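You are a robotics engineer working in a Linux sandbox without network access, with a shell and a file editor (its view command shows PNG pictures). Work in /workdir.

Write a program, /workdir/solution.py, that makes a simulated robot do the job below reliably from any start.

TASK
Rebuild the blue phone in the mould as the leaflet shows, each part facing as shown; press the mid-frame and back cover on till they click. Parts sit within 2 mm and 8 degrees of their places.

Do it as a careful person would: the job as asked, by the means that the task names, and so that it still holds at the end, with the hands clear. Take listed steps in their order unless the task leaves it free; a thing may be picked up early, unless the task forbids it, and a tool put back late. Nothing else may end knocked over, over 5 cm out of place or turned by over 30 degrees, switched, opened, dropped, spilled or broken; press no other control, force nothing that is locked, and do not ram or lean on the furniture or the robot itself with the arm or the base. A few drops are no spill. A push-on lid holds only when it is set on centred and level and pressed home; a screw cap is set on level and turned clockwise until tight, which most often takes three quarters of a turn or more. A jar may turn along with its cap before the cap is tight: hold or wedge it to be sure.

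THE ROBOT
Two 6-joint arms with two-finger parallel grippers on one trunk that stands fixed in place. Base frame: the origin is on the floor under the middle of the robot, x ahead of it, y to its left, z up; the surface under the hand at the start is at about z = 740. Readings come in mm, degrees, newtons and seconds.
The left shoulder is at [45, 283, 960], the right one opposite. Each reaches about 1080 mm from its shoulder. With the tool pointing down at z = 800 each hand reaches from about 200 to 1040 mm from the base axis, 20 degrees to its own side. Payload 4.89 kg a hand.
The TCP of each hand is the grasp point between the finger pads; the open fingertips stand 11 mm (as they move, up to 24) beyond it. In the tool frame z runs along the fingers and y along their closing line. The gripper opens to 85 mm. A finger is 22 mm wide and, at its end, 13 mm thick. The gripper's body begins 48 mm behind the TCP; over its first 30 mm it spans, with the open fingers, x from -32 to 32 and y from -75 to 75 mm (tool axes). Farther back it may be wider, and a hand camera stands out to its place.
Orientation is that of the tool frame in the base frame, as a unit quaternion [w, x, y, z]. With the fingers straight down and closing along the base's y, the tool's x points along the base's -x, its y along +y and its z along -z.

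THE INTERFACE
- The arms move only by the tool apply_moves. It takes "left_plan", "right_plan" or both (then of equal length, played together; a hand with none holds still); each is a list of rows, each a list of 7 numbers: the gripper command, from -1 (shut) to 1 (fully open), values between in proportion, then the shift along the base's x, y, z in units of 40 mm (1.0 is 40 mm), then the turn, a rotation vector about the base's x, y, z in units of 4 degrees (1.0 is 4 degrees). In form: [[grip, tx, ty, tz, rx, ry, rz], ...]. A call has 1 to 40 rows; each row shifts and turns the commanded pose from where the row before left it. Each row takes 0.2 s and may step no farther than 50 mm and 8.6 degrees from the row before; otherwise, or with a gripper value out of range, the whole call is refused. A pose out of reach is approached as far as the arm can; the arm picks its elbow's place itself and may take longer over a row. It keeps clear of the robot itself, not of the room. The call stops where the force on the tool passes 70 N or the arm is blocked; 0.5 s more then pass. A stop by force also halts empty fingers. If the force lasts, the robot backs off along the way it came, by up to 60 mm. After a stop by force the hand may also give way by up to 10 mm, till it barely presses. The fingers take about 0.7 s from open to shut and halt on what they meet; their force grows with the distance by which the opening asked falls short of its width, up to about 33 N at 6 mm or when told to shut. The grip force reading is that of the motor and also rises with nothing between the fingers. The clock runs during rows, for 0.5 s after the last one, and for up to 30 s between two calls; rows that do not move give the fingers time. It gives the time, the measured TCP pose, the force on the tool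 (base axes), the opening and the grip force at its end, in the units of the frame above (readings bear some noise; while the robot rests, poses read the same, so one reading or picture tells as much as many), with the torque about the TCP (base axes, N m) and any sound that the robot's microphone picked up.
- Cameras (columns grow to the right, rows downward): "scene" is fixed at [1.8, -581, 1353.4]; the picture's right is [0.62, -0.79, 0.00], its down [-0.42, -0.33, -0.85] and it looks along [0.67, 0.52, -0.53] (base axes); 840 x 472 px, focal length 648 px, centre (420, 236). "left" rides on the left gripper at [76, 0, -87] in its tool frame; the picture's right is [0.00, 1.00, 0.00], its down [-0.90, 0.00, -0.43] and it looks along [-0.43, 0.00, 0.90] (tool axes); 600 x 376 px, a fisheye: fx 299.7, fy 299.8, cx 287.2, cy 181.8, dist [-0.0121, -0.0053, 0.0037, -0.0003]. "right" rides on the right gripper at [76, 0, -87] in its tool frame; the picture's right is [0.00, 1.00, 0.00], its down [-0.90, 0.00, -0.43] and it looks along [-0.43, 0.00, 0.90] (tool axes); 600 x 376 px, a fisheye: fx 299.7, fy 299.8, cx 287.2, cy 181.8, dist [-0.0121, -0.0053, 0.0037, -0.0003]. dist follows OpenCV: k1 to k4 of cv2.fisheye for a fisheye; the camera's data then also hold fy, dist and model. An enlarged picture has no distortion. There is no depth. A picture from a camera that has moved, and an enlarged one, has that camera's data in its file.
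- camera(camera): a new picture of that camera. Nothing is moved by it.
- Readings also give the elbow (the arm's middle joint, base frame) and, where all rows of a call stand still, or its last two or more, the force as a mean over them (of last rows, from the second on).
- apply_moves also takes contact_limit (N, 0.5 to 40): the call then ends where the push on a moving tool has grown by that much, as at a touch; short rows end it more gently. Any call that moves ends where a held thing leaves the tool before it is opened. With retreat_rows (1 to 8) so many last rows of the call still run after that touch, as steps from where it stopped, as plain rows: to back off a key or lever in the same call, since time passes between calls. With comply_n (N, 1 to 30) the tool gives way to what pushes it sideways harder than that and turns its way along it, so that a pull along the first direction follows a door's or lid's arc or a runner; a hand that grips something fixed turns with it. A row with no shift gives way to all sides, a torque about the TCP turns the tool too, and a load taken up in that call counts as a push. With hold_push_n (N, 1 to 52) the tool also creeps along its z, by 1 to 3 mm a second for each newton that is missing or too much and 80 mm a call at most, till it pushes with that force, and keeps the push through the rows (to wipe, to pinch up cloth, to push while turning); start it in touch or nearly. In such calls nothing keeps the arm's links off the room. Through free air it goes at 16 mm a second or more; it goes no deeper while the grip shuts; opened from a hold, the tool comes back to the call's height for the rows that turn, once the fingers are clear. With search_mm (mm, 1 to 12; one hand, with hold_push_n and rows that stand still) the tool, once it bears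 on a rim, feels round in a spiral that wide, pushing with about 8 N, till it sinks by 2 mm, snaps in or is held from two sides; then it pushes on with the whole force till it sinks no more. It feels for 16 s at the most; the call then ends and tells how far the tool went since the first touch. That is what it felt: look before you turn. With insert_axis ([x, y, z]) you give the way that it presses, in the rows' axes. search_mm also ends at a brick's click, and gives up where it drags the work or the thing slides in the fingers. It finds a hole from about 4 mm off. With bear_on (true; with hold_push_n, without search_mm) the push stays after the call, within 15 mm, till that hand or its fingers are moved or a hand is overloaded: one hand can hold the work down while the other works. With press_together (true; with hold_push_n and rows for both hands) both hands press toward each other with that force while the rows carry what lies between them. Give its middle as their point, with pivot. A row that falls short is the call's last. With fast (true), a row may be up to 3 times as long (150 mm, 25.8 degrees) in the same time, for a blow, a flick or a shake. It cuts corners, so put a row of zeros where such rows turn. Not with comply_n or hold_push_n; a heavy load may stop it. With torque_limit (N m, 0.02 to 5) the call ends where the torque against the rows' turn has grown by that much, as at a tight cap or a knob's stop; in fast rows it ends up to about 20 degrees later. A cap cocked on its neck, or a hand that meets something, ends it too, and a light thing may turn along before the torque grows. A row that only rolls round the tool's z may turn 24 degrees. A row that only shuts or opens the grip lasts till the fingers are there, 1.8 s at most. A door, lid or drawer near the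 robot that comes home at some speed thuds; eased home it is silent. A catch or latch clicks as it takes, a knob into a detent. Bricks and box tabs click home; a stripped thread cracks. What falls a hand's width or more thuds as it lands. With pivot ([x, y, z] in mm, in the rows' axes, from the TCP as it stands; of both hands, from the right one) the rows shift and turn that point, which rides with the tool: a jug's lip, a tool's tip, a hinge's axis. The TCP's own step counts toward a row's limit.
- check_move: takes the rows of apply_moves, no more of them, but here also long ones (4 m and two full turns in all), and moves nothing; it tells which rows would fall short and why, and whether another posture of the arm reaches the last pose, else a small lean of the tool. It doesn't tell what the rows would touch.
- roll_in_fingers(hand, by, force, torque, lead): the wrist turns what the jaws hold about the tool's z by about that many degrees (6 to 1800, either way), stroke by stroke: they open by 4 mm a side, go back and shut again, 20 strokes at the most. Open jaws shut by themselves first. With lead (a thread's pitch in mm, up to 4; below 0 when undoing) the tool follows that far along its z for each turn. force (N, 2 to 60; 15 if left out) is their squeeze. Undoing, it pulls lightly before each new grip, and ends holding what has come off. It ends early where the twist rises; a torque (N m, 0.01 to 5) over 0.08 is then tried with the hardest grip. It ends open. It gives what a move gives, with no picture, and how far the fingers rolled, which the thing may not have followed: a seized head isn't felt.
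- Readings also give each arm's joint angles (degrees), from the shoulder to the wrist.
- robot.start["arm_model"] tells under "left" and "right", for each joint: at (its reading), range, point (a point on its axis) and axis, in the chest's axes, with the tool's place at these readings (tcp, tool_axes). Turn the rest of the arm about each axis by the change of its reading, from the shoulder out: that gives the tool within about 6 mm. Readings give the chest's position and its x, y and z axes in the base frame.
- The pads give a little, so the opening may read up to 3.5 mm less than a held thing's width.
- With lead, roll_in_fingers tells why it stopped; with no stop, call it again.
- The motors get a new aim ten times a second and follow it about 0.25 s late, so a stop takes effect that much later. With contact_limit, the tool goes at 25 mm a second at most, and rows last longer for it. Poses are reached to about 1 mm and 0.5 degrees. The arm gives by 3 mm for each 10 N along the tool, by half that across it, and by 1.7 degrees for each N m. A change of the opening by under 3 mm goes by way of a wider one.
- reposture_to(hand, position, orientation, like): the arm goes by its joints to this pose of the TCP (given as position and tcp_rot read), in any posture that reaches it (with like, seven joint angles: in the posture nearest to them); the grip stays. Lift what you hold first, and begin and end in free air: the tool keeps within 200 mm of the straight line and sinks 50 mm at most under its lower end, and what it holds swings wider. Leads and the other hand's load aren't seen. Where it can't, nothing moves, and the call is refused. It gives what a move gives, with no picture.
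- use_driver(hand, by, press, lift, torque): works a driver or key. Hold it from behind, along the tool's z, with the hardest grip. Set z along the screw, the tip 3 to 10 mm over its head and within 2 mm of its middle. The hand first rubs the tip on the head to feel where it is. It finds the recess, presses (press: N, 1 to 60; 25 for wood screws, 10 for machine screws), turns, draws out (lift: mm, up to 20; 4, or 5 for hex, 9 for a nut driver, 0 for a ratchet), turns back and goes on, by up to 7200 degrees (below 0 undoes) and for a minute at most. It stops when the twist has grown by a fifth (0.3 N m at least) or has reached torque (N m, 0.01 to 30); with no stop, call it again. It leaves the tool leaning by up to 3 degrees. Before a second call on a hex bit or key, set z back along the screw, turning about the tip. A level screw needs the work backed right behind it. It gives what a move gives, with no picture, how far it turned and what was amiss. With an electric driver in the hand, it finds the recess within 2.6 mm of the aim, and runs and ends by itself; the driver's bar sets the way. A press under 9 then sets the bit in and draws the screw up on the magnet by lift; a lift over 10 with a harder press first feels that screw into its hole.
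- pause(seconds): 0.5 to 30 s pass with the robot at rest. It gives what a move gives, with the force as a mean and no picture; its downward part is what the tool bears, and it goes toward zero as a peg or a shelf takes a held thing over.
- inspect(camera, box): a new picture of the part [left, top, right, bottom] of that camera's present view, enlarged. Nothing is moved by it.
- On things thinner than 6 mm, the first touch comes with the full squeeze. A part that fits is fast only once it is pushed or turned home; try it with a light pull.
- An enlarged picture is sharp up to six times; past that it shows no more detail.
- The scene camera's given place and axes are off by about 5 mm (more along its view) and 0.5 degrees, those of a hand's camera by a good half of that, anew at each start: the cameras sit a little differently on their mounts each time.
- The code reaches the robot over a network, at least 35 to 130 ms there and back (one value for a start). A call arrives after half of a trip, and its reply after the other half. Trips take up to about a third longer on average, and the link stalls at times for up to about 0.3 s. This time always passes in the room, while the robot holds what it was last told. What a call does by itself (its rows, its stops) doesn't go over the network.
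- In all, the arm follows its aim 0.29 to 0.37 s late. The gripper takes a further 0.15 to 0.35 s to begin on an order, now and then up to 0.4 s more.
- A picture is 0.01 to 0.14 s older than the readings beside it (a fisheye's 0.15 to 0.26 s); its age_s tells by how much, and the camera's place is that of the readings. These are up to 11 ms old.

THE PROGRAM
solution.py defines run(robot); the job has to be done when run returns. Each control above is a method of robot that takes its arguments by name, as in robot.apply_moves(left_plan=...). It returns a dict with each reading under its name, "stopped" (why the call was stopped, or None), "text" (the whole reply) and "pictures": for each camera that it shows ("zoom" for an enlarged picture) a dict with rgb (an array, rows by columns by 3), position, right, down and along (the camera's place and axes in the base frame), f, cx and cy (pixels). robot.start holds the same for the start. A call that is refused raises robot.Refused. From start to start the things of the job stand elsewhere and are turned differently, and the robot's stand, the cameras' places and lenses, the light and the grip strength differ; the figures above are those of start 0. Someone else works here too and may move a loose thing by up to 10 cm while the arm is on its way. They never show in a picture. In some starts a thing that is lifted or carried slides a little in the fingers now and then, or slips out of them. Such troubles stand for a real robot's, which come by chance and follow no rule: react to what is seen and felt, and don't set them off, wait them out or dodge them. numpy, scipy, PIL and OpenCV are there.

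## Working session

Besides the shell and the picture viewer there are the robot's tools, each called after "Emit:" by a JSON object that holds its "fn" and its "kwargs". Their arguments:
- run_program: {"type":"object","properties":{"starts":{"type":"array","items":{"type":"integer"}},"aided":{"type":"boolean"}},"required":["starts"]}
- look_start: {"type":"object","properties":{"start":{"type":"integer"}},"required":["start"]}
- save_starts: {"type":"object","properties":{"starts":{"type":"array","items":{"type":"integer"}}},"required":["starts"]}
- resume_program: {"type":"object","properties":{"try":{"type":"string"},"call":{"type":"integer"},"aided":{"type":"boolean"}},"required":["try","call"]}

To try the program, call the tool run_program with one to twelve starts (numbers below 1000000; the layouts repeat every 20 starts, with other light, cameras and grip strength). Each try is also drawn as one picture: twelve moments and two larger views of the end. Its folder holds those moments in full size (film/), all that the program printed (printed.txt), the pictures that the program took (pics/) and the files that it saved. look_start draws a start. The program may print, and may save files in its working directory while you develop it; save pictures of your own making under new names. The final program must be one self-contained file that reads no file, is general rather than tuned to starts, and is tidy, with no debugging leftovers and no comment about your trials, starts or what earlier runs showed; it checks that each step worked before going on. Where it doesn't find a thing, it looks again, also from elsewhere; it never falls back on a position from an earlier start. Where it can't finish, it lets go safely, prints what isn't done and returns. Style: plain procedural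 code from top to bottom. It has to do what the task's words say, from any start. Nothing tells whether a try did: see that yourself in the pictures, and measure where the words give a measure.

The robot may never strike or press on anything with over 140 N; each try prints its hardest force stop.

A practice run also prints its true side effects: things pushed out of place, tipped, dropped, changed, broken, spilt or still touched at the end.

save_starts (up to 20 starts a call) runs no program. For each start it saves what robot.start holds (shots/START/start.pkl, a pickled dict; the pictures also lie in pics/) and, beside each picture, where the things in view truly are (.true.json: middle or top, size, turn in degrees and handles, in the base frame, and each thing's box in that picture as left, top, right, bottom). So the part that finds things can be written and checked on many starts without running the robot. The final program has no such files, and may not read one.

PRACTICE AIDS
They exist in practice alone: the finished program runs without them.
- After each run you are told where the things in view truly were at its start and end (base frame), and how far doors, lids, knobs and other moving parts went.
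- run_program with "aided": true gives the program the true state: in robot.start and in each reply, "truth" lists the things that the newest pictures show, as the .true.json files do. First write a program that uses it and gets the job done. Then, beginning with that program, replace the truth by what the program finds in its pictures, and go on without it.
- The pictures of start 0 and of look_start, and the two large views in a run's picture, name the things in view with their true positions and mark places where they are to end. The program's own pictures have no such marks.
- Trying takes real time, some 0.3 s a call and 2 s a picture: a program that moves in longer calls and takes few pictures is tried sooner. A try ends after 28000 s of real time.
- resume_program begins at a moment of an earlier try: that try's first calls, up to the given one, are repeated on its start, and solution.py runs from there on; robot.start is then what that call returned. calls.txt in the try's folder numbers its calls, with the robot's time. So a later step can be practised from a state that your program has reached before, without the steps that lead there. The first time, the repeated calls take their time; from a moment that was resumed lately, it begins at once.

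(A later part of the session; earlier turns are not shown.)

```bash
cd /workdir && cat src/c_vision* src/d_motion*
```

```text
# ---------------------------------------------------------------- vision
# A view is a picture without distortion: rgb, f, centre, the pose of the camera and how far that may be off (play).

TILE = 32
SPINS = np.arange(0, 360, 10)
AZIMUTHS = {0: 1, 15: 6, 30: 12, 45: 16, 60: 20, 75: 22, 90: 24, 110: 16, 130: 14, 150: 8, 180: 1}
ASPECTS = [pose(turn=(180, 0, 0)) @ pose(turn=(lean * np.cos(a), lean * np.sin(a), 0))
           for lean, count in AZIMUTHS.items() for a in np.arange(count) * 2 * np.pi / count]
TURNS = np.array([[(pose(turn=(0, 0, spin)) @ aspect)[:3, :3] for spin in SPINS] for aspect in ASPECTS])


def pixels(view, points):
    """Pixels of points that are given in the camera's axes."""
    return view.centre + view.f * points[..., :2] / points[..., 2:]


def sample(image, spots):
    spots = spots.astype(np.float32)
    return cv2.remap(image, spots[..., 0], spots[..., 1], cv2.INTER_LINEAR, borderMode=cv2.BORDER_REPLICATE)


def in_picture(view, spots, border=2):
    return ((spots > border) & (spots < np.array(view.rgb.shape[1::-1]) - 1 - border)).all(-1)


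def grid_rays(count, pitch):
    steps = (np.arange(count) - (count - 1) / 2) * pitch
    return np.dstack([*np.meshgrid(steps, steps), np.ones((count, count))])


def tones(rgb):
    """Brightness and two hues, each of which hardly depends on the exposure but for an offset."""
    red, green, blue = np.moveaxis(rgb, -1, 0)
    total = red + green + blue + 40
    return np.stack([np.log(total), 2.2 * (red - blue) / total, 2.2 * (2 * green - red - blue) / total], -1)


def edge_field(tone):
    """Edge directions as doubled angles, so that it doesn't matter which side is the brighter."""
    down, across = np.gradient(tone, axis=(-3, -2))
    xx, yy, xy = (across ** 2).sum(-1), (down ** 2).sum(-1), (across * down).sum(-1)
    return np.stack([xx - yy, 2 * xy], -1) / (xx + yy + 0.012)[..., None]


def pixel_size(body):
    return 2 * body.radius / (TILE - 4)


@lru_cache(maxsize=None)
def drawing(name, aspect):
    """The body seen from one aspect, at twice the size of a tile; the fourth channel is its cover."""
    body, distance = BODIES[name], 280.0
    eye = inv(pose((0, 0, distance)) @ ASPECTS[aspect] @ pose(-body.middle))
    rays = grid_rays(2 * TILE, pixel_size(body) / 2 / distance).reshape(-1, 3)
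    depth, colour = cast(body, eye[:3, 3], rays @ eye[:3, :3].T)
    return (np.c_[colour, np.ones(len(rays))] * np.isfinite(depth)[:, None]).reshape(2 * TILE, -1, 4).astype(np.float32)


def templates(name, chosen):
    tiles = []
    for aspect, spin in chosen:
        turn = cv2.getRotationMatrix2D((TILE - 0.5, TILE - 0.5), -float(SPINS[spin]), 1)
        turned = cv2.warpAffine(drawing(name, aspect), turn, (2 * TILE, 2 * TILE))
        tiles.append(cv2.GaussianBlur(cv2.resize(turned, (TILE, TILE), interpolation=cv2.INTER_AREA), (3, 3), 0.6))
    tiles = np.array(tiles)
    cover = tiles[..., 3:]
    tone = tones(tiles[..., :3] + (1 - cover) * np.float32([150, 110, 150]))
    edges = edge_field(tone).reshape(len(tiles), -1)
    mask = (cover > 0.8).reshape(len(tiles), -1).astype(np.float32)
    mask /= np.maximum(mask.sum(1, keepdims=True), 1)
    tone = tone.reshape(len(tiles), -1, 3)
    mean = np.einsum('kp,kpc->kc', mask, tone)
    tone = tone - mean[:, None]
    return SimpleNamespace(mask=mask, mean=mean, tone=(tone * mask[..., None]).reshape(len(tiles), -1),
                           spread=np.einsum('kp,kpc->k', mask, tone ** 2),
                           edges=edges / (edges ** 2).sum(1, keepdims=True))


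def likeness(tone, edges, places, drawn):
    """How well each template matches the picture with its corner at each place."""
    windows = np.lib.stride_tricks.sliding_window_view
    scores = []
    for start in range(0, len(places), 1500):
        rows, columns = places[start:start + 1500].T
        seen = windows(tone, (TILE, TILE, 3))[rows, columns].reshape(len(rows), -1, 3)
        mean = np.stack([np.ascontiguousarray(seen[..., c]) @ drawn.mask.T for c in range(3)], -1)
        spread = (seen ** 2).sum(-1) @ drawn.mask.T - (mean ** 2).sum(-1)
        pattern = 2 * (seen.reshape(len(rows), -1) @ drawn.tone.T) / (spread + drawn.spread + 0.02)
        outline = windows(edges, (TILE, TILE, 2))[rows, columns].reshape(len(rows), -1) @ drawn.edges.T
        off = ((mean - drawn.mean) ** 2 * np.float32([0.5, 2, 2])).sum(-1)
        scores.append(0.5 * pattern + 0.6 * outline - 0.6 * off / (1 + off))
    return np.vstack(scores)


def search(view, name, point, radius, lean, count):
    """The likeliest poses, with their scores, of a thing within radius of point and tilted by up to lean."""
    body = BODIES[name]
    toward = carry(inv(view.camera), point)
    distance, gaze = norm(toward), swing([0, 0, 1], toward)
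    pitch = pixel_size(body) / distance
    span = 2 * int(radius / pixel_size(body)) + TILE + 2
    rays = grid_rays(span, pitch)
    spots = pixels(view, carry(gaze, rays))
    tone = tones(sample(cv2.GaussianBlur(view.rgb, (0, 0), 0.65 * pitch * view.f), spots))
    edges = edge_field(tone)
    gaze = view.camera @ gaze
    chosen = np.argwhere(TURNS[..., 2] @ gaze[2, :3] >= np.cos(np.radians(lean)))
    inner = (slice(TILE // 2, 1 - TILE // 2),) * 2
    busy = cv2.blur(norm(edges, axis=-1), (TILE * 3 // 4,) * 2)[inner] > 0.12
    places = np.argwhere(busy & in_picture(view, spots)[inner])
    if not len(places):
        return []
    if len(places) > 1500:
        places = places[places.sum(1) % 2 == 0]
        upright = chosen[np.argsort(-TURNS[tuple(chosen.T)][:, :, 2] @ gaze[2, :3])]
        rough = likeness(tone, edges, places, templates(name, np.r_[upright[:40], upright[40::len(upright) // 20]]))
        places = places[np.argsort(-rough.max(1))[:500]]
    scores = likeness(tone, edges, places, templates(name, chosen))
    found = []
    for _ in range(count):
        place, k = np.unravel_index(scores.argmax(), scores.shape)
        ray = gaze[:3, :3] @ rays[tuple(places[place] + TILE // 2)]
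        ray -= gaze[:3, :2].sum(1) * pitch / 2
        guess = pose(gaze[:3, 3] + ray * (point[2] - gaze[2, 3]) / ray[2])
        guess[:3, :3] = gaze[:3, :3] @ TURNS[tuple(chosen[k])]
        found.append((scores[place, k], guess @ pose(-body.middle)))
        alike = (TURNS[tuple(chosen.T)] * TURNS[tuple(chosen[k])]).sum((1, 2)) > 1 + 2 * np.cos(np.radians(25))
        scores[np.ix_(norm(places - places[place], axis=1) < TILE / 4, alike | (radius > 60))] = -9
    return found


def hidden(points, blockers):
    """Which points, in the camera's axes, lie behind one of the blockers, which are bodies with their poses there."""
    behind = np.zeros(len(points), bool)
    for body, place in blockers:
        eye = inv(place)
        behind |= cast(body, eye[:3, 3], points @ eye[:3, :3].T)[0] < 0.999
    return behind


def visible_edges(body, seen, blockers):
    """The edge points that show from the camera, with the step in colour across each (zero on the outline)."""
    eye = inv(seen)[:3, 3]
    rays = body.points - eye
    distance = norm(rays, axis=1)
    rays /= distance[:, None]
    across = np.cross(rays, body.tangents)
    across /= norm(across, axis=1)[:, None] + 1e-9
    (depth_a, colour_a), (depth_b, colour_b) = (cast(body, eye, rays + side * across / distance[:, None])
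                                                for side in (0.12, -0.12))
    outline = np.isinf(depth_a) != np.isinf(depth_b)
    step = np.where(outline[:, None], 0, colour_a - colour_b)
    shows = (np.minimum(depth_a, depth_b) > distance - 1) & (outline | (norm(step, axis=1) > 12))
    shows &= ~hidden(carry(seen, body.points), blockers)
    return body.points[shows], across[shows], step[shows] / (norm(step[shows], axis=1)[:, None] + 1e-9)


def match_edges(view, seen, edges, reach):
    """Looks within reach of each model edge for one in the picture; gives their offsets, weights and derivatives."""
    points, across, step = edges
    if not len(points):
        return np.zeros(0), np.zeros(0), np.zeros((0, 7))
    local = carry(seen, points)
    spots = pixels(view, local)
    normals = pixels(view, carry(seen, points + 0.01 * across)) - spots
    normals /= norm(normals, axis=1)[:, None] + 1e-12
    scale = view.f / local[:, 2]
    limit = max(2.0, reach * scale.mean())
    pitch = max(0.5, limit / 14)
    steps = np.arange(-20, 21) * pitch
    profile = sample(view.smooth, spots[:, None] + steps[:, None] * normals[:, None])
    slope = 3 * gaussian_filter1d(profile, 1.5, axis=1, order=1)
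    strength = np.where(step.any(1)[:, None], np.einsum('nsc,nc->ns', slope, step), 0.7 * norm(slope, axis=2))
    middle = strength[:, 1:-1]
    peaks = np.sqrt(np.maximum(middle, 0)) * (middle >= strength[:, :-2]) * (middle > strength[:, 2:])
    peaks *= (abs(steps[1:-1]) <= limit) * np.exp(-0.5 * (steps[1:-1] / limit) ** 2)
    rows, best = np.arange(len(points)), peaks.argmax(1)
    before, top, after = (strength[rows, best + k] for k in range(3))
    offsets = (steps[best + 1] + pitch * np.clip(0.5 * (before - after) / (before - 2 * top + after - 1e-9), -1, 1))
    weights = np.clip((peaks[rows, best] ** 2 - 2) / 12, 0, 1)
    push = np.c_[normals, -(normals * local[:, :2]).sum(1) / local[:, 2]] @ seen[:3, :3]
    slopes = np.c_[push, np.radians(np.cross(points, push)), (push * points).sum(1)]
    inside = in_picture(view, spots, 4)
    return (offsets / scale)[inside], weights[inside], slopes[inside]


def fit(views, name, guess, doubt, reach, blockers=()):
    """Fits a thing's edges to some views, from a guessed pose with the covariance doubt (in the thing's axes).

    The pose holds for the last view's camera; the others may be off by their play, and the model by a little in size.
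    Also gives the share of the visible edges that the pictures bear out (support) and how well the colours match.
    """
    body, place, size = BODIES[name], guess, 4 + 3 * len(views)
    blocked = [[(other, inv(view.camera) @ at) for other, at in [*blockers, *view.fingers]] for view in views]
    belief = np.eye(size) / views[0].play ** 2
    belief[:6, :6], belief[6, 6] = inv(doubt), (body.radius / 0.04) ** 2
    shifts, supports, edges, swell = np.zeros((len(views), 3)), np.zeros(len(views)), {}, 0
    for stage in range(9):
        rows = []
        for i, view in enumerate(views):
            seen = inv(view.camera) @ place @ pose(shifts[i])
            fine = max(0.25, 2 * seen[2, 3] / view.f)
            width = fine * max(1, reach / fine) ** max(0, 1 - stage / 6)
            if stage % 3 == 0:
                edges[i] = visible_edges(body, seen, blocked[i])
            offsets, weights, slopes = match_edges(view, seen, edges[i], width)
            misses = (offsets - swell * slopes[:, 6]) / (0.6 * fine)
            supports[i] = weights @ np.exp(-0.5 * misses ** 2) / max(len(offsets), 12)
            slopes = np.hstack([slopes] + [slopes[:, :3] * (i == k) for k in range(len(views) - 1)])
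            rows.append(np.c_[offsets / width, weights * 40 / max(40, len(offsets)), slopes / width])
        rows = np.vstack(rows)
        offsets, weights, slopes = rows[:, 0], rows[:, 1], rows[:, 2:]
        pull = belief @ np.r_[six_of(inv(place) @ guess), 0, -shifts[:-1].ravel()]
        change = np.zeros(size)
        for _ in range(3):
            trust = 25 * weights / (1 + ((offsets - slopes @ change) / 0.3) ** 2)
            information = slopes.T @ (trust[:, None] * slopes) + belief
            change = np.linalg.solve(information, slopes.T @ (trust * offsets) + pull)
        place, swell = place @ pose_of(change[:6]), change[6]
        shifts[:-1] += change[7:].reshape(-1, 3)
    colours = [colour_match(view, body, inv(view.camera) @ place @ pose(shift), others)
               for view, shift, others in zip(views, shifts, blocked)]
    return SimpleNamespace(pose=place, support=supports.mean(), colour=np.mean(colours), views=views)


def colour_match(view, body, seen, blockers):
    """How well the body's colours match the picture where it should show, from about 0 to 1."""
    toward = carry(seen, body.middle)
    rays = carry(swing([0, 0, 1], toward), grid_rays(48, body.radius / 23 / norm(toward)).reshape(-1, 3))
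    eye = inv(seen)
    depth, colour = cast(body, eye[:3, 3], rays @ eye[:3, :3].T)
    shows = np.isfinite(depth) & in_picture(view, pixels(view, rays))
    shows[shows] = ~hidden(rays[shows] * depth[shows, None], blockers)
    if shows.sum() < 20:
        return 0.0
    expected, found = tones(colour[shows]), tones(sample(view.smooth, pixels(view, rays[shows])[None])[0])
    off = ((expected.mean(0) - found.mean(0)) ** 2 @ [0.5, 2, 2])
    expected, found = expected - expected.mean(0), found - found.mean(0)
    pattern = (2 * (expected * found).sum(1).mean() + 0.03) / ((expected ** 2 + found ** 2).sum(1).mean() + 0.03)
    return pattern - off / (1 + off)


def spread(shift, turn):
    return np.diag(np.r_[np.broadcast_to(shift, 3), np.broadcast_to(turn, 3)] ** 2.0)


def merit(result):
    return result.support + result.colour


def crossing(views, points):
    """Where the rays from the views' cameras through these points come closest, and by how much each misses it."""
    rays = [point - view.camera[:3, 3] for view, point in zip(views, points)]
    across = [1.0001 * np.eye(3) - np.outer(ray, ray) / (ray @ ray) for ray in rays]
    middle = np.linalg.solve(sum(across), sum(matrix @ point for matrix, point in zip(across, points)))
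    return middle, [matrix @ (middle - point) for matrix, point in zip(across, points)]


def recognise(views, name, point, radius, lean, blockers=()):
    """The best fit of a thing near a point, or None where nothing of the kind shows."""
    body, fits = BODIES[name], []
    roughs = [[fit([view], name, guess, spread(6, 12), 1.3 * pixel_size(body))
               for _, guess in search(view, name, point, radius, lean, 3)] for view in views]
    if not all(roughs):
        return None
    for i, rough in [(i, rough) for i in range(len(views)) for rough in roughs[i]]:
        middles = [carry((rough if k == i else max(roughs[k], key=merit)).pose, body.middle) for k in range(len(views))]
        middle, misses = crossing(views, middles)
        agreeing = [SimpleNamespace(**{**vars(view), 'camera': pose(miss.clip(-2.5, 2.5)) @ view.camera})
                    for view, miss in zip(views, misses)]
        fits.append(fit(agreeing, name, pose(middle - middles[i]) @ rough.pose, spread(2, 10), 1.5, blockers))
    best = max(fits, key=merit)
    fits += [fit(best.views, name, best.pose @ pose(turn=(0, 0, spin)), spread(2, 10), 1.5, blockers)
             for spin in (90, 180, 270)]
    return max(fits, key=merit)


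# ---------------------------------------------------------------- the hands
# A hand's aim is the pose that it was last sent to, which is closer to the truth than a single reading.

DOWN = pose(turn=(0, 180, 0))
WRIST_RANGE, CLEAR_HEIGHT = 165, 105
world = SimpleNamespace()


class Trouble(Exception):
    """A step can't be finished."""


def reading(side):
    w, x, y, z = world.reply[side + '_tcp_rot']
    return pose(world.reply[side + '_position'], Rotation.from_quat([x, y, z, w]).as_rotvec(degrees=True))


def new_hand(side):
    lens = world.reply['pictures'][side]
    axes = Rotation.from_matrix(np.c_[lens['right'], lens['down'], lens['along']]).as_rotvec(degrees=True)
    opening = world.reply[side + '_opening']
    return SimpleNamespace(side=side, sign=1 if side == 'left' else -1, aim=reading(side), asked=min(opening, 85),
                           opening=opening, lens=lens, mount=inv(reading(side)) @ pose(lens['position'], axes))


def tip_length(opening):
    """How far the fingertips stand beyond the TCP."""
    return np.sqrt(57.15 ** 2 - (opening / 2 - 5.4) ** 2) - 32.5


def upright(position, yaw):
    return pose(position, (0, 0, yaw)) @ DOWN


def easy_yaw(hand, position):
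    """The yaw at which the wrist is in the middle of its range."""
    x, y = position[0] - 60, position[1] - 420 * hand.sign
    return np.degrees(np.arctan2(y, x) + hand.sign * np.arcsin(min(1, 127 / np.hypot(x, y))))


def wrist_turn(hand, tool):
    return wrap(yaw_of(tool) - easy_yaw(hand, tool[:3, 3]))


def rows_between(hand, start, end, stride):
    """Rows along a straight line, turning the way that keeps the wrist within its range."""
    yaws = [easy_yaw(hand, tool[:3, 3]) + wrist_turn(hand, tool) for tool in (start, end)]
    leans = [six_of(pose(turn=(0, 0, -yaw)) @ tool @ DOWN)[3:] for yaw, tool in zip(yaws, (start, end))]
    shift = end[:3, 3] - start[:3, 3]
    count = int(max(norm(shift) / stride, (abs(yaws[1] - yaws[0]) + norm(leans[1] - leans[0])) / 8) + 0.999)
    turns = [pose(turn=(0, 0, yaw)) @ pose(turn=lean)
             for yaw, lean in zip(np.linspace(*yaws, count + 1), np.linspace(*leans, count + 1))]
    return [[*shift / count / 40, *six_of(after @ inv(before))[3:] / 4] for before, after in zip(turns, turns[1:])]


def play(hand, rows, **options):
    """Runs rows with the present grip, and gives the reason if they were stopped."""
    grip = np.clip(hand.asked / 42.5 - 1, -1, 1)
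    for first in range(0, len(rows), 40):
        plan = [[float(grip), *map(float, row)] for row in rows[first:first + 40]]
        world.reply = world.robot.apply_moves(**{hand.side + '_plan': plan}, **options)
        world.sounds += str(world.reply.get('heard') or '')
        if world.reply['stopped']:
            break
    hand.opening = world.reply[hand.side + '_opening']
    return world.reply['stopped']


def move(hand, *poses, stride=45, rest=1, **options):
    """Goes through the poses in turn, and gives the reason if it was stopped on the way."""
    rows = [row for start, end in zip([hand.aim, *poses], poses) for row in rows_between(hand, start, end, stride)]
    stopped = play(hand, rows + [[0] * 6] * rest, **options)
    error = six_of(inv(poses[-1]) @ reading(hand.side))
    astray = stopped or norm(error[:3]) > 4 or norm(error[3:]) > 1.5
    hand.aim = reading(hand.side) if astray else poses[-1] @ pose_of(0.15 * error)
    return stopped


def set_opening(hand, opening):
    hand.asked = opening
    play(hand, [[0] * 6] * 3)


def touch(hand, goal, stride=1.0):
    """Goes gently toward a pose until something is met, and gives the distance by which it fell short."""
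    way = goal[:3, 3] - hand.aim[:3, 3]
    way /= norm(way)
    if not move(hand, goal, stride=stride, rest=2, contact_limit=3):
        return 0
    short = max(0.01, (goal[:3, 3] - hand.aim[:3, 3]) @ way)
    hand.aim = pose(-short * way) @ goal
    return short


def back_off(hand, distance):
    return move(hand, hand.aim @ pose((0, 0, -distance)), stride=10)


def raised(place, rise):
    return pose((0, 0, rise)) @ place


def travel(hand, goal, height):
    """Goes up to a height over the mould's plate, across and down, turning only well away from the leaflet."""
    above = [raised(tool, max(0, world.mould[2, 3] + height - tool[2, 3])) for tool in (hand.aim, goal)]
    aside = [pose(-max(0, on_bench(tool[:3, 3])[1] - 110) * world.mould[:3, 1]) @ tool for tool in above]
    return move(hand, above[0], *aside, above[1], goal, rest=2)


def on_bench(points):
    """Points of the base frame in the mould's axes."""
    return carry(inv(world.mould), points)


def rest_pose(hand):
    return upright((450, 600 * hand.sign, 1050), 0)


def change_hands():
    travel(world.hand, rest_pose(world.hand), CLEAR_HEIGHT)
    world.hand, world.idle = world.idle, world.hand


def hand_for(point):
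    if point[1] * world.hand.sign < -110:
        change_hands()
    return world.hand


def square_yaw(hand, point):
    """The easiest yaw that is square to the mould."""
    return easy_yaw(hand, point) + wrap(yaw_of(world.mould) - easy_yaw(hand, point), 90)


def finger_bodies(hand):
    """The fingers as they hide things from the camera, with some margin."""
    shape = [(-0.15, -0.3), (8.5, -0.3), (18, 14), (42, 65), (-0.15, 65)]
    finger = solid([prism(shape, -12, 12)], 100)
    lying = np.array([[0, 0, -1, 0], [1, 0, 0, hand.opening / 2], [0, -1, 0, tip_length(hand.opening)], [0, 0, 0, 1]])
    return [(finger, hand.aim @ pose(turn=(0, 0, half)) @ lying) for half in (0, 180)]


def look(hand, point, radius):
    """An enlarged view of what lies within radius of a point."""
    camera, lens = hand.aim @ hand.mount, hand.lens
    toward = carry(inv(camera), point)
    matrix = np.array([[lens['f'], 0, lens['cx']], [0, lens['fy'], lens['cy']], [0, 0, 1]])
    centre = cv2.fisheye.projectPoints(toward.reshape(1, 1, 3), np.zeros(3), np.zeros(3), matrix,
                                       np.array(lens['dist'], float))[0].ravel()
    size = np.array(lens['rgb'].shape[1::-1])
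    half = int(np.clip(lens['f'] * np.arctan(radius / norm(toward)), 48, size[1] / 2))
    u, v = np.clip(centre, half, size - half).astype(int).tolist()
    zoom = world.robot.inspect(camera=hand.side, box=[u - half, v - half, u + half, v + half])['pictures']['zoom']
    rgb = zoom['rgb'].astype(np.float32)
    return SimpleNamespace(rgb=rgb, smooth=cv2.GaussianBlur(rgb, (0, 0), 0.8), f=zoom['f'], camera=camera,
                           centre=np.array([zoom['cx'], zoom['cy']]) - 0.5, play=0.9, fingers=finger_bodies(hand))


def viewpoint(hand, point, yaw, distance, slant):
    """The pose of the hand, pointing down, whose camera sees a point at this distance and slant."""
    tool = upright(point, yaw)
    camera = distance * np.array([np.sin(np.radians(slant)), 0, -np.cos(np.radians(slant))])
    return tool @ pose(camera - hand.mount[:3, 3])


def view_from(hand, point, radius, yaw, distance, slant):
    hand.asked = 85
    travel(hand, viewpoint(hand, point, yaw, distance, slant), CLEAR_HEIGHT)
    return look(hand, point, radius)


def close_views(point, radius, attempt):
    """Two views of a point from well apart, and from elsewhere at the next attempt."""
    hand = hand_for(point)
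    turns = np.array((60, -60) if wrist_turn(hand, hand.aim) > 0 else (-60, 60)) + wrap(50 * attempt, 150)
    return [view_from(hand, point, radius, easy_yaw(hand, point) + turn, 205 + radius / 2, 25) for turn in turns]
```

```bash
cd /workdir && cat src/e_plan* src/f_find*
```

```text
# ---------------------------------------------------------------- planning
# Heights are mapped in the mould's axes. A grasp is the pose of the point between the fingertips.

MAP_CORNER, MAP_SHAPE, CELLS = np.array([-560, -340]), (1400, 2240), 2
GAP = 2.5


def is_small(name):
    return BODIES[name].radius < 15


def is_large(name):
    return BODIES[name].radius > 50


def centre_of(name):
    return carry(world.parts[name], BODIES[name].middle)


def others(name, among=None):
    return {other: world.parts[other] for other in (world.parts if among is None else among) if other != name}


def seat_of(name):
    """Where a part belongs."""
    if name == 'screen frame':
        return raised(world.mould, PAD)
    return world.parts['screen frame'] @ pose(SEATS[name])


def nearest_seat(name, place):
    """The seat, turned as far toward a pose as the part's symmetry allows."""
    turn = yaw_of(inv(seat_of(name)) @ place)
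    return seat_of(name) @ pose(turn=(0, 0, turn - wrap(turn, SYMMETRY.get(name, 360))))


def cells_of(points):
    return np.clip(np.rint((points[..., :2] - MAP_CORNER) * CELLS), 0, np.array(MAP_SHAPE[::-1]) - 1).astype(np.int32)


def paint(heights, piece, place):
    corners = carry(place, [(*corner, z) for corner in piece.outline for z in (piece.bottom, piece.top)])
    cells = cells_of(corners)
    low, high = cells.min(0), cells.max(0) + 1
    inside = cv2.fillConvexPoly(np.zeros((high - low)[::-1], np.uint8), cv2.convexHull(cells - low), 1) > 0
    top = np.full(inside.shape, corners[:, 2].max())
    if abs(place[2, 2]) > 0.5:
        origin = carry(place, (0, 0, piece.top if place[2, 2] > 0 else piece.bottom))
        spots = np.dstack(np.meshgrid(*map(np.arange, low, high))) / CELLS + MAP_CORNER
        top = np.minimum(top, origin[2] - (spots - origin[:2]) @ place[:2, 2] / place[2, 2])
    window = heights[low[1]:high[1], low[0]:high[0]]
    window[inside] = np.maximum(window, top)[inside]


def height_map(parts):
    heights = np.full(MAP_SHAPE, TABLE, np.float32)
    heights[:(BENCH_EDGE - MAP_CORNER[1]) * CELLS] = -100
    for piece in [prism(rectangle(*fixture[:4]), TABLE, fixture[4]) for fixture in FIXTURES] + BODIES['mould'].prisms:
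        paint(heights, piece, np.eye(4))
    for name, place in parts.items():
        for piece in BODIES[name].prisms:
            paint(heights, piece, inv(world.mould) @ place)
    return heights


def widened(heights, margin):
    return cv2.dilate(heights, np.ones((int(2 * margin * CELLS) + 1,) * 2, np.uint8))


def clearance(heights, points):
    """How high points of the base frame are above the map."""
    local = on_bench(points)
    cells = cells_of(local)
    return local[..., 2] - heights[cells[..., 1], cells[..., 0]]


def hand_points(width):
    """Points under the fingers, as they go between this width and GAP more a side, and under the rest of the hand."""
    outward = np.linspace(0, GAP + 13, 9)
    fingers = [(x, side * (width / 2 + y), -max(0, y - GAP - 7) / 4)
               for x in np.linspace(-11, 11, 11) for y in outward for side in (-1, 1)]
    flanks = [(x, side * (width / 2 + y), z)
              for x in (-11, 11) for y in outward[::2] for z in (-3, -6, -10, -15) for side in (-1, 1)]
    links = [(x, side * (width / 2 + 32), -40) for x in (-20, 20) for side in (-1, 1)]
    body = [(x, y, -54) for x in (-32, 0, 32) for y in (-75, -40, 0, 40, 75)]
    camera = [(x, y, -75) for x in (60, 105) for y in (-28, 28)]
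    wrist = [(x, y, z) for x, y in circle(0, 0, 110)[::2] for z in (-160, -300)]
    return np.array(fingers + flanks + links + body + camera + wrist)


def leaflet_overlap(points, part):
    """How far points reach to where the leaflet may lean; it can't stand before the part."""
    local = on_bench(points)
    foot = max(LEAFLET_FOOT, on_bench(part)[1] + 10)
    return max(0, (local[:, 1] - foot - 0.7 * (local[:, 2] - TABLE)).max())


def hull_points(name):
    """Points along the edges of the shape that the fingers meet."""
    body = BODIES[name]
    outline = body.prisms[0].outline if name == 'motor' else rectangle(0, 0, *body.size[:2], 0.3)
    return solid([prism(outline, 0, min(body.size[2], max(4.0, body.prisms[0].top)))], 1).points


def leading(flags):
    """How many flags are set before the first that isn't."""
    return np.argmin(np.r_[flags, False])


def grasp_frames(name, plain):
    """Axes for a hand that closes across the part: plain ones, or those that are skewed or pitched against it."""
    yaws = range(0, 360, 15 if name == 'motor' else 90)
    turns = [(yaw, pitch) for yaw in yaws for pitch in range(-165, 181, 15) if plain == (pitch == 0)]
    if is_small(name) and not plain:
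        turns += [(yaw, 0) for yaw in range(0, 360, 15) if yaw not in yaws]
    centre = world.parts[name] @ pose(BODIES[name].middle)
    frames = [(pitch, centre @ pose(turn=(0, 0, yaw)) @ DOWN @ pose(turn=(0, pitch, 0))) for yaw, pitch in turns]
    return [(pitch, frame) for pitch, frame in frames if tilt_of(frame @ DOWN) < 56]


def grasps(name, plain):
    """Grasps in each of those frames, slid along the pads and as deep as there is room and need."""
    around = {other: place for other, place in others(name).items()
              if (name, other) != ('back cover', 'mid-frame') or other not in world.placed}
    points, heights = carry(world.parts[name], hull_points(name)), height_map(around)
    tight, roomy = widened(heights, 1), widened(heights, 2.5)
    rises = GRIP_HEIGHTS.get(name, 0) + np.arange(0, 10, 0.5)
    found = []
    for pitch, frame in grasp_frames(name, plain):
        local = carry(inv(frame), points)
        longest, rounding = abs(local[:, 0]).max() + 7, 3 * abs(np.sin(np.radians(pitch))) * (name == 'motor')
        for slide in np.linspace(-longest, longest, 2 * int(longest / (1.5 if is_small(name) else 3)) + 1):
            under, near = (local[abs(local[:, 0] - slide) < half] for half in (10, 12.5))
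            if len(under) < 6 or np.ptp(near[:, 1]) > 76:
                continue
            width = np.ptp(near[:, 1])
            sides = [under[abs(under[:, 1] - end) < 0.6] for end in (under[:, 1].min(), under[:, 1].max())]
            deepest = frame @ pose((slide, near[:, 1].min() + width / 2, under[:, 2].max()))
            swept = carry(deepest, hand_points(width)) - rises[:, None, None] * deepest[:3, 2]
            free = clearance(tight, swept).min(1) > -0.4
            if not free[-1]:
                continue
            step = len(free) - leading(free[::-1])
            bite = under[:, 2].max() - max(0, rises[step]) - max(side[:, 2].min() for side in sides) - rounding
            if bite > 0.9 and width - np.ptp(under[:, 1]) < 0.5:
                found.append(SimpleNamespace(
                    pose=deepest @ pose((0, 0, -rises[step])), width=width, pitch=pitch, slide=slide, rise=rises[step],
                    bite=bite, length=min(np.ptp(side[:, 0]) for side in sides),
                    grounded=clearance(heights, swept[step]).min() < 0.2,
                    cramp=np.clip(-0.4 - clearance(roomy, swept[step]).min(), 0, 2),
                    leaflet=leaflet_overlap(swept[step], frame[:3, 3])))
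    return found


def release_height(name, fingers, heights):
    """How high over its seat a part is let go, so that neither it nor these points of the fingers touch anything."""
    return max(REST_HEIGHTS.get(name, RIM - FLOOR), -clearance(heights, fingers).min()) + 0.7


def greatest_lean(pitch):
    """How far the hand can lean near the bench, which is less where that brings its camera down."""
    return 55 if pitch > 0 else 28


def tried(tips):
    """About how many grasps or drags have already failed near this pose."""
    return sum(np.exp(-norm(six_of(inv(tips) @ failed) / [4, 4, 4, 20, 20, 20])) for failed in world.failed)


def best_grasp(hand, name, to_seat, plain):
    """The best grasp. Its seat is where the part can go straight away, or None if it has to be laid down first.

    One camera can't tell how deep a small part sits in the fingers, so it goes to its seat only from a grasp in which
    its underside is flush with the fingertips, both having stood on the same ground.
    """
    place = world.parts[name]
    in_phone = widened(height_map(others(name, world.placed)), 1)
    options = [grasp for grasp in grasps(name, plain) if abs(wrist_turn(hand, grasp.pose)) < WRIST_RANGE]
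    for grasp in options:
        grasp.flush = plain and tilt_of(place) < 0.01 and grasp.rise == 0 and grasp.grounded
        grasp.seat, onward = None, 12
        if to_seat and plain and abs(grasp.slide) < 40 and (grasp.flush or not is_small(name)):
            for turn in range(0, 360, SYMMETRY.get(name, 360)):
                seat = seat_of(name) @ pose(turn=(0, 0, turn))
                end = seat @ inv(place) @ grasp.pose
                drop = release_height(name, carry(end, hand_points(grasp.width)), in_phone)
                twist = abs(wrist_turn(hand, end))
                if twist < WRIST_RANGE and drop + twist / 150 < onward:
                    grasp.seat, onward = seat, drop + twist / 150
        grasp.cost = (onward + 3 * max(0, 3.4 - grasp.bite) + 0.3 * max(0, 9 - grasp.length) * (name != 'motor')
                      + 0.1 * abs(grasp.slide) + grasp.cramp + 0.2 * grasp.leaflet + 6 * tried(grasp.pose)
                      + abs(wrist_turn(hand, grasp.pose)) / 150 + tilt_of(grasp.pose @ DOWN) / 20
                      + abs(grasp.pitch) / 30 + max(0, abs(grasp.pitch) - greatest_lean(grasp.pitch)) / 12
                      + 0.15 * (9 - grasp.slide * np.sign(grasp.pitch)) * (abs(grasp.pitch) > 30) * is_small(name))
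    return min(options, key=lambda grasp: grasp.cost, default=None)


def choose_grasp(hand, name, to_seat):
    options = [best_grasp(hand, name, to_seat, True)]
    if options[0] is None or options[0].cost > 16:
        options.append(best_grasp(hand, name, to_seat, False))
    return min(filter(None, options), key=lambda grasp: grasp.cost, default=None)


def inset(points, distance):
    """Points drawn in toward the upright line through their middle."""
    outward = (points - points.mean(0)) * [1, 1, 0]
    return points - distance * outward / (norm(outward, axis=1)[:, None] + 1e-9)


def fingerholds(hand, name, tight):
    """Poses in which the shut fingertips press on a part and on nothing else, each with a cost, the best first."""
    heights, centre = height_map(world.parts), centre_of(name)
    own = np.where(heights > height_map(others(name)), heights, -100)
    offsets, fingers = np.mgrid[-18:19:2, -18:19:2, 0:1].reshape(3, -1).T, hand_points(-2 * GAP)
    options = []
    for yaw in range(0, 360, 15):
        tips = upright(centre, yaw)
        points = carry(tips, fingers) + offsets[:, None]
        gaps = clearance(own, points)
        rises = -gaps.min(1)
        room = clearance(tight, points).min(1) + rises
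        contact = (gaps + rises[:, None] < 0.3).sum(1)
        for offset, rise, count in zip(*(values[room > 0.8] for values in (offsets, rises, contact))):
            if rise > 0 and abs(wrist_turn(hand, tips)) < WRIST_RANGE:
                place = pose(offset + (0, 0, rise)) @ tips
                options.append((6 / count + norm(offset) / 10 + 6 * tried(place), place))
    return sorted(options, key=lambda option: option[0])


def choose_drag(hand, name, to_seat):
    """How the shut fingertips best drag a part by its top to where it can be grasped well."""
    place, centre, heights = world.parts[name], centre_of(name), height_map(others(name))
    tight, ground = widened(heights, 1), -widened(-heights, 2 + BODIES[name].radius / 2.5)
    core = inset(carry(place, hull_points(name)), 1.5)
    core[:, 2] += 1 + np.clip(-clearance(heights, core), 0, 3)
    holds, options = fingerholds(hand, name, tight)[:150], []
    for angle in np.radians(yaw_of(world.mould) + np.arange(0, 360, 30)):
        path = np.arange(1, 19)[:, None, None] * np.array([np.cos(angle), np.sin(angle), 0])
        falls = clearance(ground, centre + path[:, 0]) > clearance(ground, centre) + 3.5
        room = leading((clearance(heights, core + path).min(1) > 0) & ~falls)
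        drags = []
        for cost, tips in holds:
            swept = carry(tips, hand_points(-2 * GAP)) + path
            distance = min(room, leading(clearance(tight, swept).min(1) > 0.5))
            if distance >= 4:
                drags.append(SimpleNamespace(pose=tips, shift=path[distance - 1, 0], width=-2 * GAP,
                                             cost=cost - distance / 6 + 0.3 * leaflet_overlap(swept[-1], centre)))
        if drags:
            options.append(min(drags, key=lambda drag: drag.cost))
            world.parts[name] = pose(options[-1].shift) @ place
            grasp = best_grasp(hand, name, to_seat, True)
            options[-1].cost += 7 + (grasp.cost if grasp else 40)
            world.parts[name] = place
    return min(options, key=lambda drag: drag.cost, default=None)


def free_spot(name, turn):
    """A pose for a part, turned by a multiple of 90 from the mould, on a clear flat piece of the bench nearby."""
    heights = height_map({})
    heights[height_map({**others(name), 'mould': raised(world.mould, 1)}) > heights] = 100
    spots = np.mgrid[-290:291:5, -150:121:5].reshape(2, -1).T
    cells = tuple(cells_of(spots).T[::-1])
    cost = norm(spots - 0.7 * on_bench(centre_of(name))[:2], axis=1)
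    for margin, weight in (25, 30 if is_small(name) else 1), (19, 20), (4, 100):
        room = np.int32(CELLS * (BODIES[name].size[:2] + 2 * margin))
        kernel = np.ones(room if turn % 180 else room[::-1], np.uint8)
        ground = cv2.dilate(heights, kernel)[cells]
        cost += weight * (ground - cv2.erode(heights, kernel)[cells])
    cost += 100 * np.maximum(0, ground)
    return world.mould @ pose((*spots[cost.argmin()], ground[cost.argmin()]), (0, 0, turn))


# ---------------------------------------------------------------- finding things

TILES = [(x, y, TABLE + 4) for x, rows in zip((-285, -95, 95, 285), (1, -1, 1, -1)) for y in (-90, 95)[::rows]]
LEAST_MERIT = {'back cover': 0.75, 'motor': 0.85, 'mould': 0.9}


def convincing(name, found, leeway=0):
    return found is not None and found.support > 0.45 and merit(found) > LEAST_MERIT.get(name, 1.15) - leeway


def blockers(name, held=()):
    """The bodies at the mould that may hide a thing."""
    places = {'mould': world.mould, **others(name, world.placed), **dict(held)}
    return [(BODIES[other], place) for other, place in places.items() if other != name]


def find_mould(hand):
    for x, y in [(540, 0), (540, 250), (400, -100), (680, -100), (400, 150)]:
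        point = np.array([x, y, BENCH_HEIGHT - TABLE])
        move(hand, viewpoint(hand, point, 0, 430, 16), rest=2)
        found = recognise([look(hand, point, 270)], 'mould', point, 190, 15)
        if convincing('mould', found):
            return pose((*found.pose[:2, 3], point[2]), (0, 0, yaw_of(found.pose)))
    raise Trouble('the mould was not found')


def calibrate(hand):
    """Corrects the camera's mount, and the mould's pose, by views with the wrist turned four ways."""
    centre, sights = world.mould[:3, 3], []
    for turn in (-135, -45, 45, 135):
        view = view_from(hand, centre, 100, easy_yaw(hand, centre) + turn, 250, 13)
        found = recognise([view], 'mould', centre, 25, 15)
        if convincing('mould', found):
            sights.append((view.camera, inv(view.camera) @ found.pose))
    if len(sights) < 3:
        raise Trouble('the mould could not be seen well enough')

    def misfit(x):
        mould = pose((*x[6:8], centre[2]), (0, 0, x[8]))
        errors = [six_of(inv(mould) @ camera @ pose_of(x[:6]) @ seen) * [1, 1, 1, 4, 4, 4] for camera, seen in sights]
        return np.r_[np.ravel(errors), x[:6] * [0.1, 0.1, 0.1, 1.5, 1.5, 1.5]]

    x = least_squares(misfit, np.r_[np.zeros(6), centre[:2], yaw_of(world.mould)], loss='soft_l1').x
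    hand.mount = hand.mount @ pose_of(x[:6])
    world.mould = pose((*x[6:8], centre[2]), (0, 0, x[8]))


def gauge_fingertips(hand):
    """Touches the bare pad and looks at the mould, to learn where the fingertips end in the camera's picture."""
    hand.asked, errors = 12, []
    tool = upright(carry(world.mould, (0, 0, PAD + tip_length(12))), square_yaw(hand, world.mould[:3, 3]))
    travel(hand, raised(tool, 8), CLEAR_HEIGHT)
    for _ in range(3):
        if touch(hand, raised(tool, -5)):
            found = fit([look(hand, world.mould[:3, 3], 85)], 'mould', world.mould, spread(3, 0.3), 4)
            if found.support > 0.5:
                errors.append(carry(inv(hand.aim) @ found.pose, (0, 0, PAD))[2] - tip_length(hand.opening))
        back_off(hand, 5)
    if not errors:
        raise Trouble('the fingertips could not be gauged on the mould')
    hand.mount = raised(hand.mount, -np.mean(errors))


def wide_views(points, turn):
    views = []
    for point in points:
        hand = hand_for(point)
        views.append((point, view_from(hand, point, 155, wrap(yaw_of(world.mould), 90) + turn, 400, 16)))
    return views


def sightings(name, views, lean):
    """Where a part may lie, going by wide views, the likeliest point first."""
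    body, taken = BODIES[name], height_map(others(name)) - height_map({})
    guesses, points = [], []
    for point, view in views:
        for score, guess in search(view, name, point, 105, lean, 4):
            x, y, _ = spot = on_bench(carry(guess, body.middle))
            if abs(x) < 400 and BENCH_EDGE < y < LEAFLET_FOOT + 25:
                guesses.append((score - 0.2 * (taken[tuple(cells_of(spot)[::-1])] > 0), guess, view))
    guesses.sort(key=lambda guess: -guess[0])
    fits = [(score, fit([view], name, guess, spread(5, 12), 1.3 * pixel_size(body)))
            for score, guess, view in guesses[:6]]
    for _, found in sorted(fits, key=lambda pair: -2 * pair[0] - merit(pair[1])):
        point = carry(found.pose, body.middle)
        if all(norm(point - other) > 12 for other in points):
            points.append(point)
    return points[:3]


def places_to_look(name, survey):
    """Yields points where a part may lie, looking ever more widely."""
    if name in world.parts:
        last = centre_of(name)
        yield last
        yield from sightings(name, wide_views([last], 0), 180)
    if survey:
        yield from sightings(name, survey, 40)
        yield from sightings(name, survey, 180)
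    for turn in (0, 90, -90):
        yield from sightings(name, wide_views(carry(world.mould, TILES), turn), 180)


def settled(name, found):
    """A part's pose, made to rest on what is under it, and exactly flat if it lies face up over level ground."""
    body, heights = BODIES[name], height_map(others(name))
    underside = carry(found.pose, hull_points(name) * [1, 1, 0])
    ground = (underside[:, 2] - clearance(heights, inset(underside, 2))).max()
    level = np.mean(underside[:, 2] - clearance(heights, underside) > ground - 0.1) > 0.65
    if not level or tilt_of(found.pose) > 150 / body.radius or abs(found.pose[2, 3] - ground) > 5.5:
        gap = clearance(-widened(-heights, 1.5), carry(found.pose, body.points)).min()
        return raised(found.pose, -gap * (abs(gap) < 4.5))
    flat = pose((*found.pose[:2, 3], ground), (0, 0, yaw_of(found.pose)))
    flat = fit(found.views, name, flat, spread((2, 2, 3), (0.1, 0.1, 3)), 1.5, blockers(name)).pose
    return pose((*flat[:2, 3], ground), (0, 0, yaw_of(flat)))


def find(name, survey=()):
    """Measures how a part lies. A fair match will do where other views have shown one at the same place."""
    fair, fixed = [], -widened(-height_map({}), 1)
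    for attempt, point in enumerate(places_to_look(name, survey)):
        views = close_views(point, 1.1 * BODIES[name].radius + 22, attempt + len(world.failed))
        found = recognise(views, name, point, 22, 60, blockers(name))
        if found is None or merit(found) < 1.3:
            found = max(filter(None, [found, recognise(views, name, point, 22, 180, blockers(name))]),
                        key=merit, default=None)
        if not convincing(name, found, 0.2):
            continue
        centre = carry(found.pose, BODIES[name].middle)
        if clearance(fixed, centre) > -6 and (convincing(name, found) or any(norm(centre - at) < 5 for at in fair)):
            world.parts[name] = settled(name, found)
            return
        fair.append(centre)
    raise Trouble(f'the {name} was not found')
```

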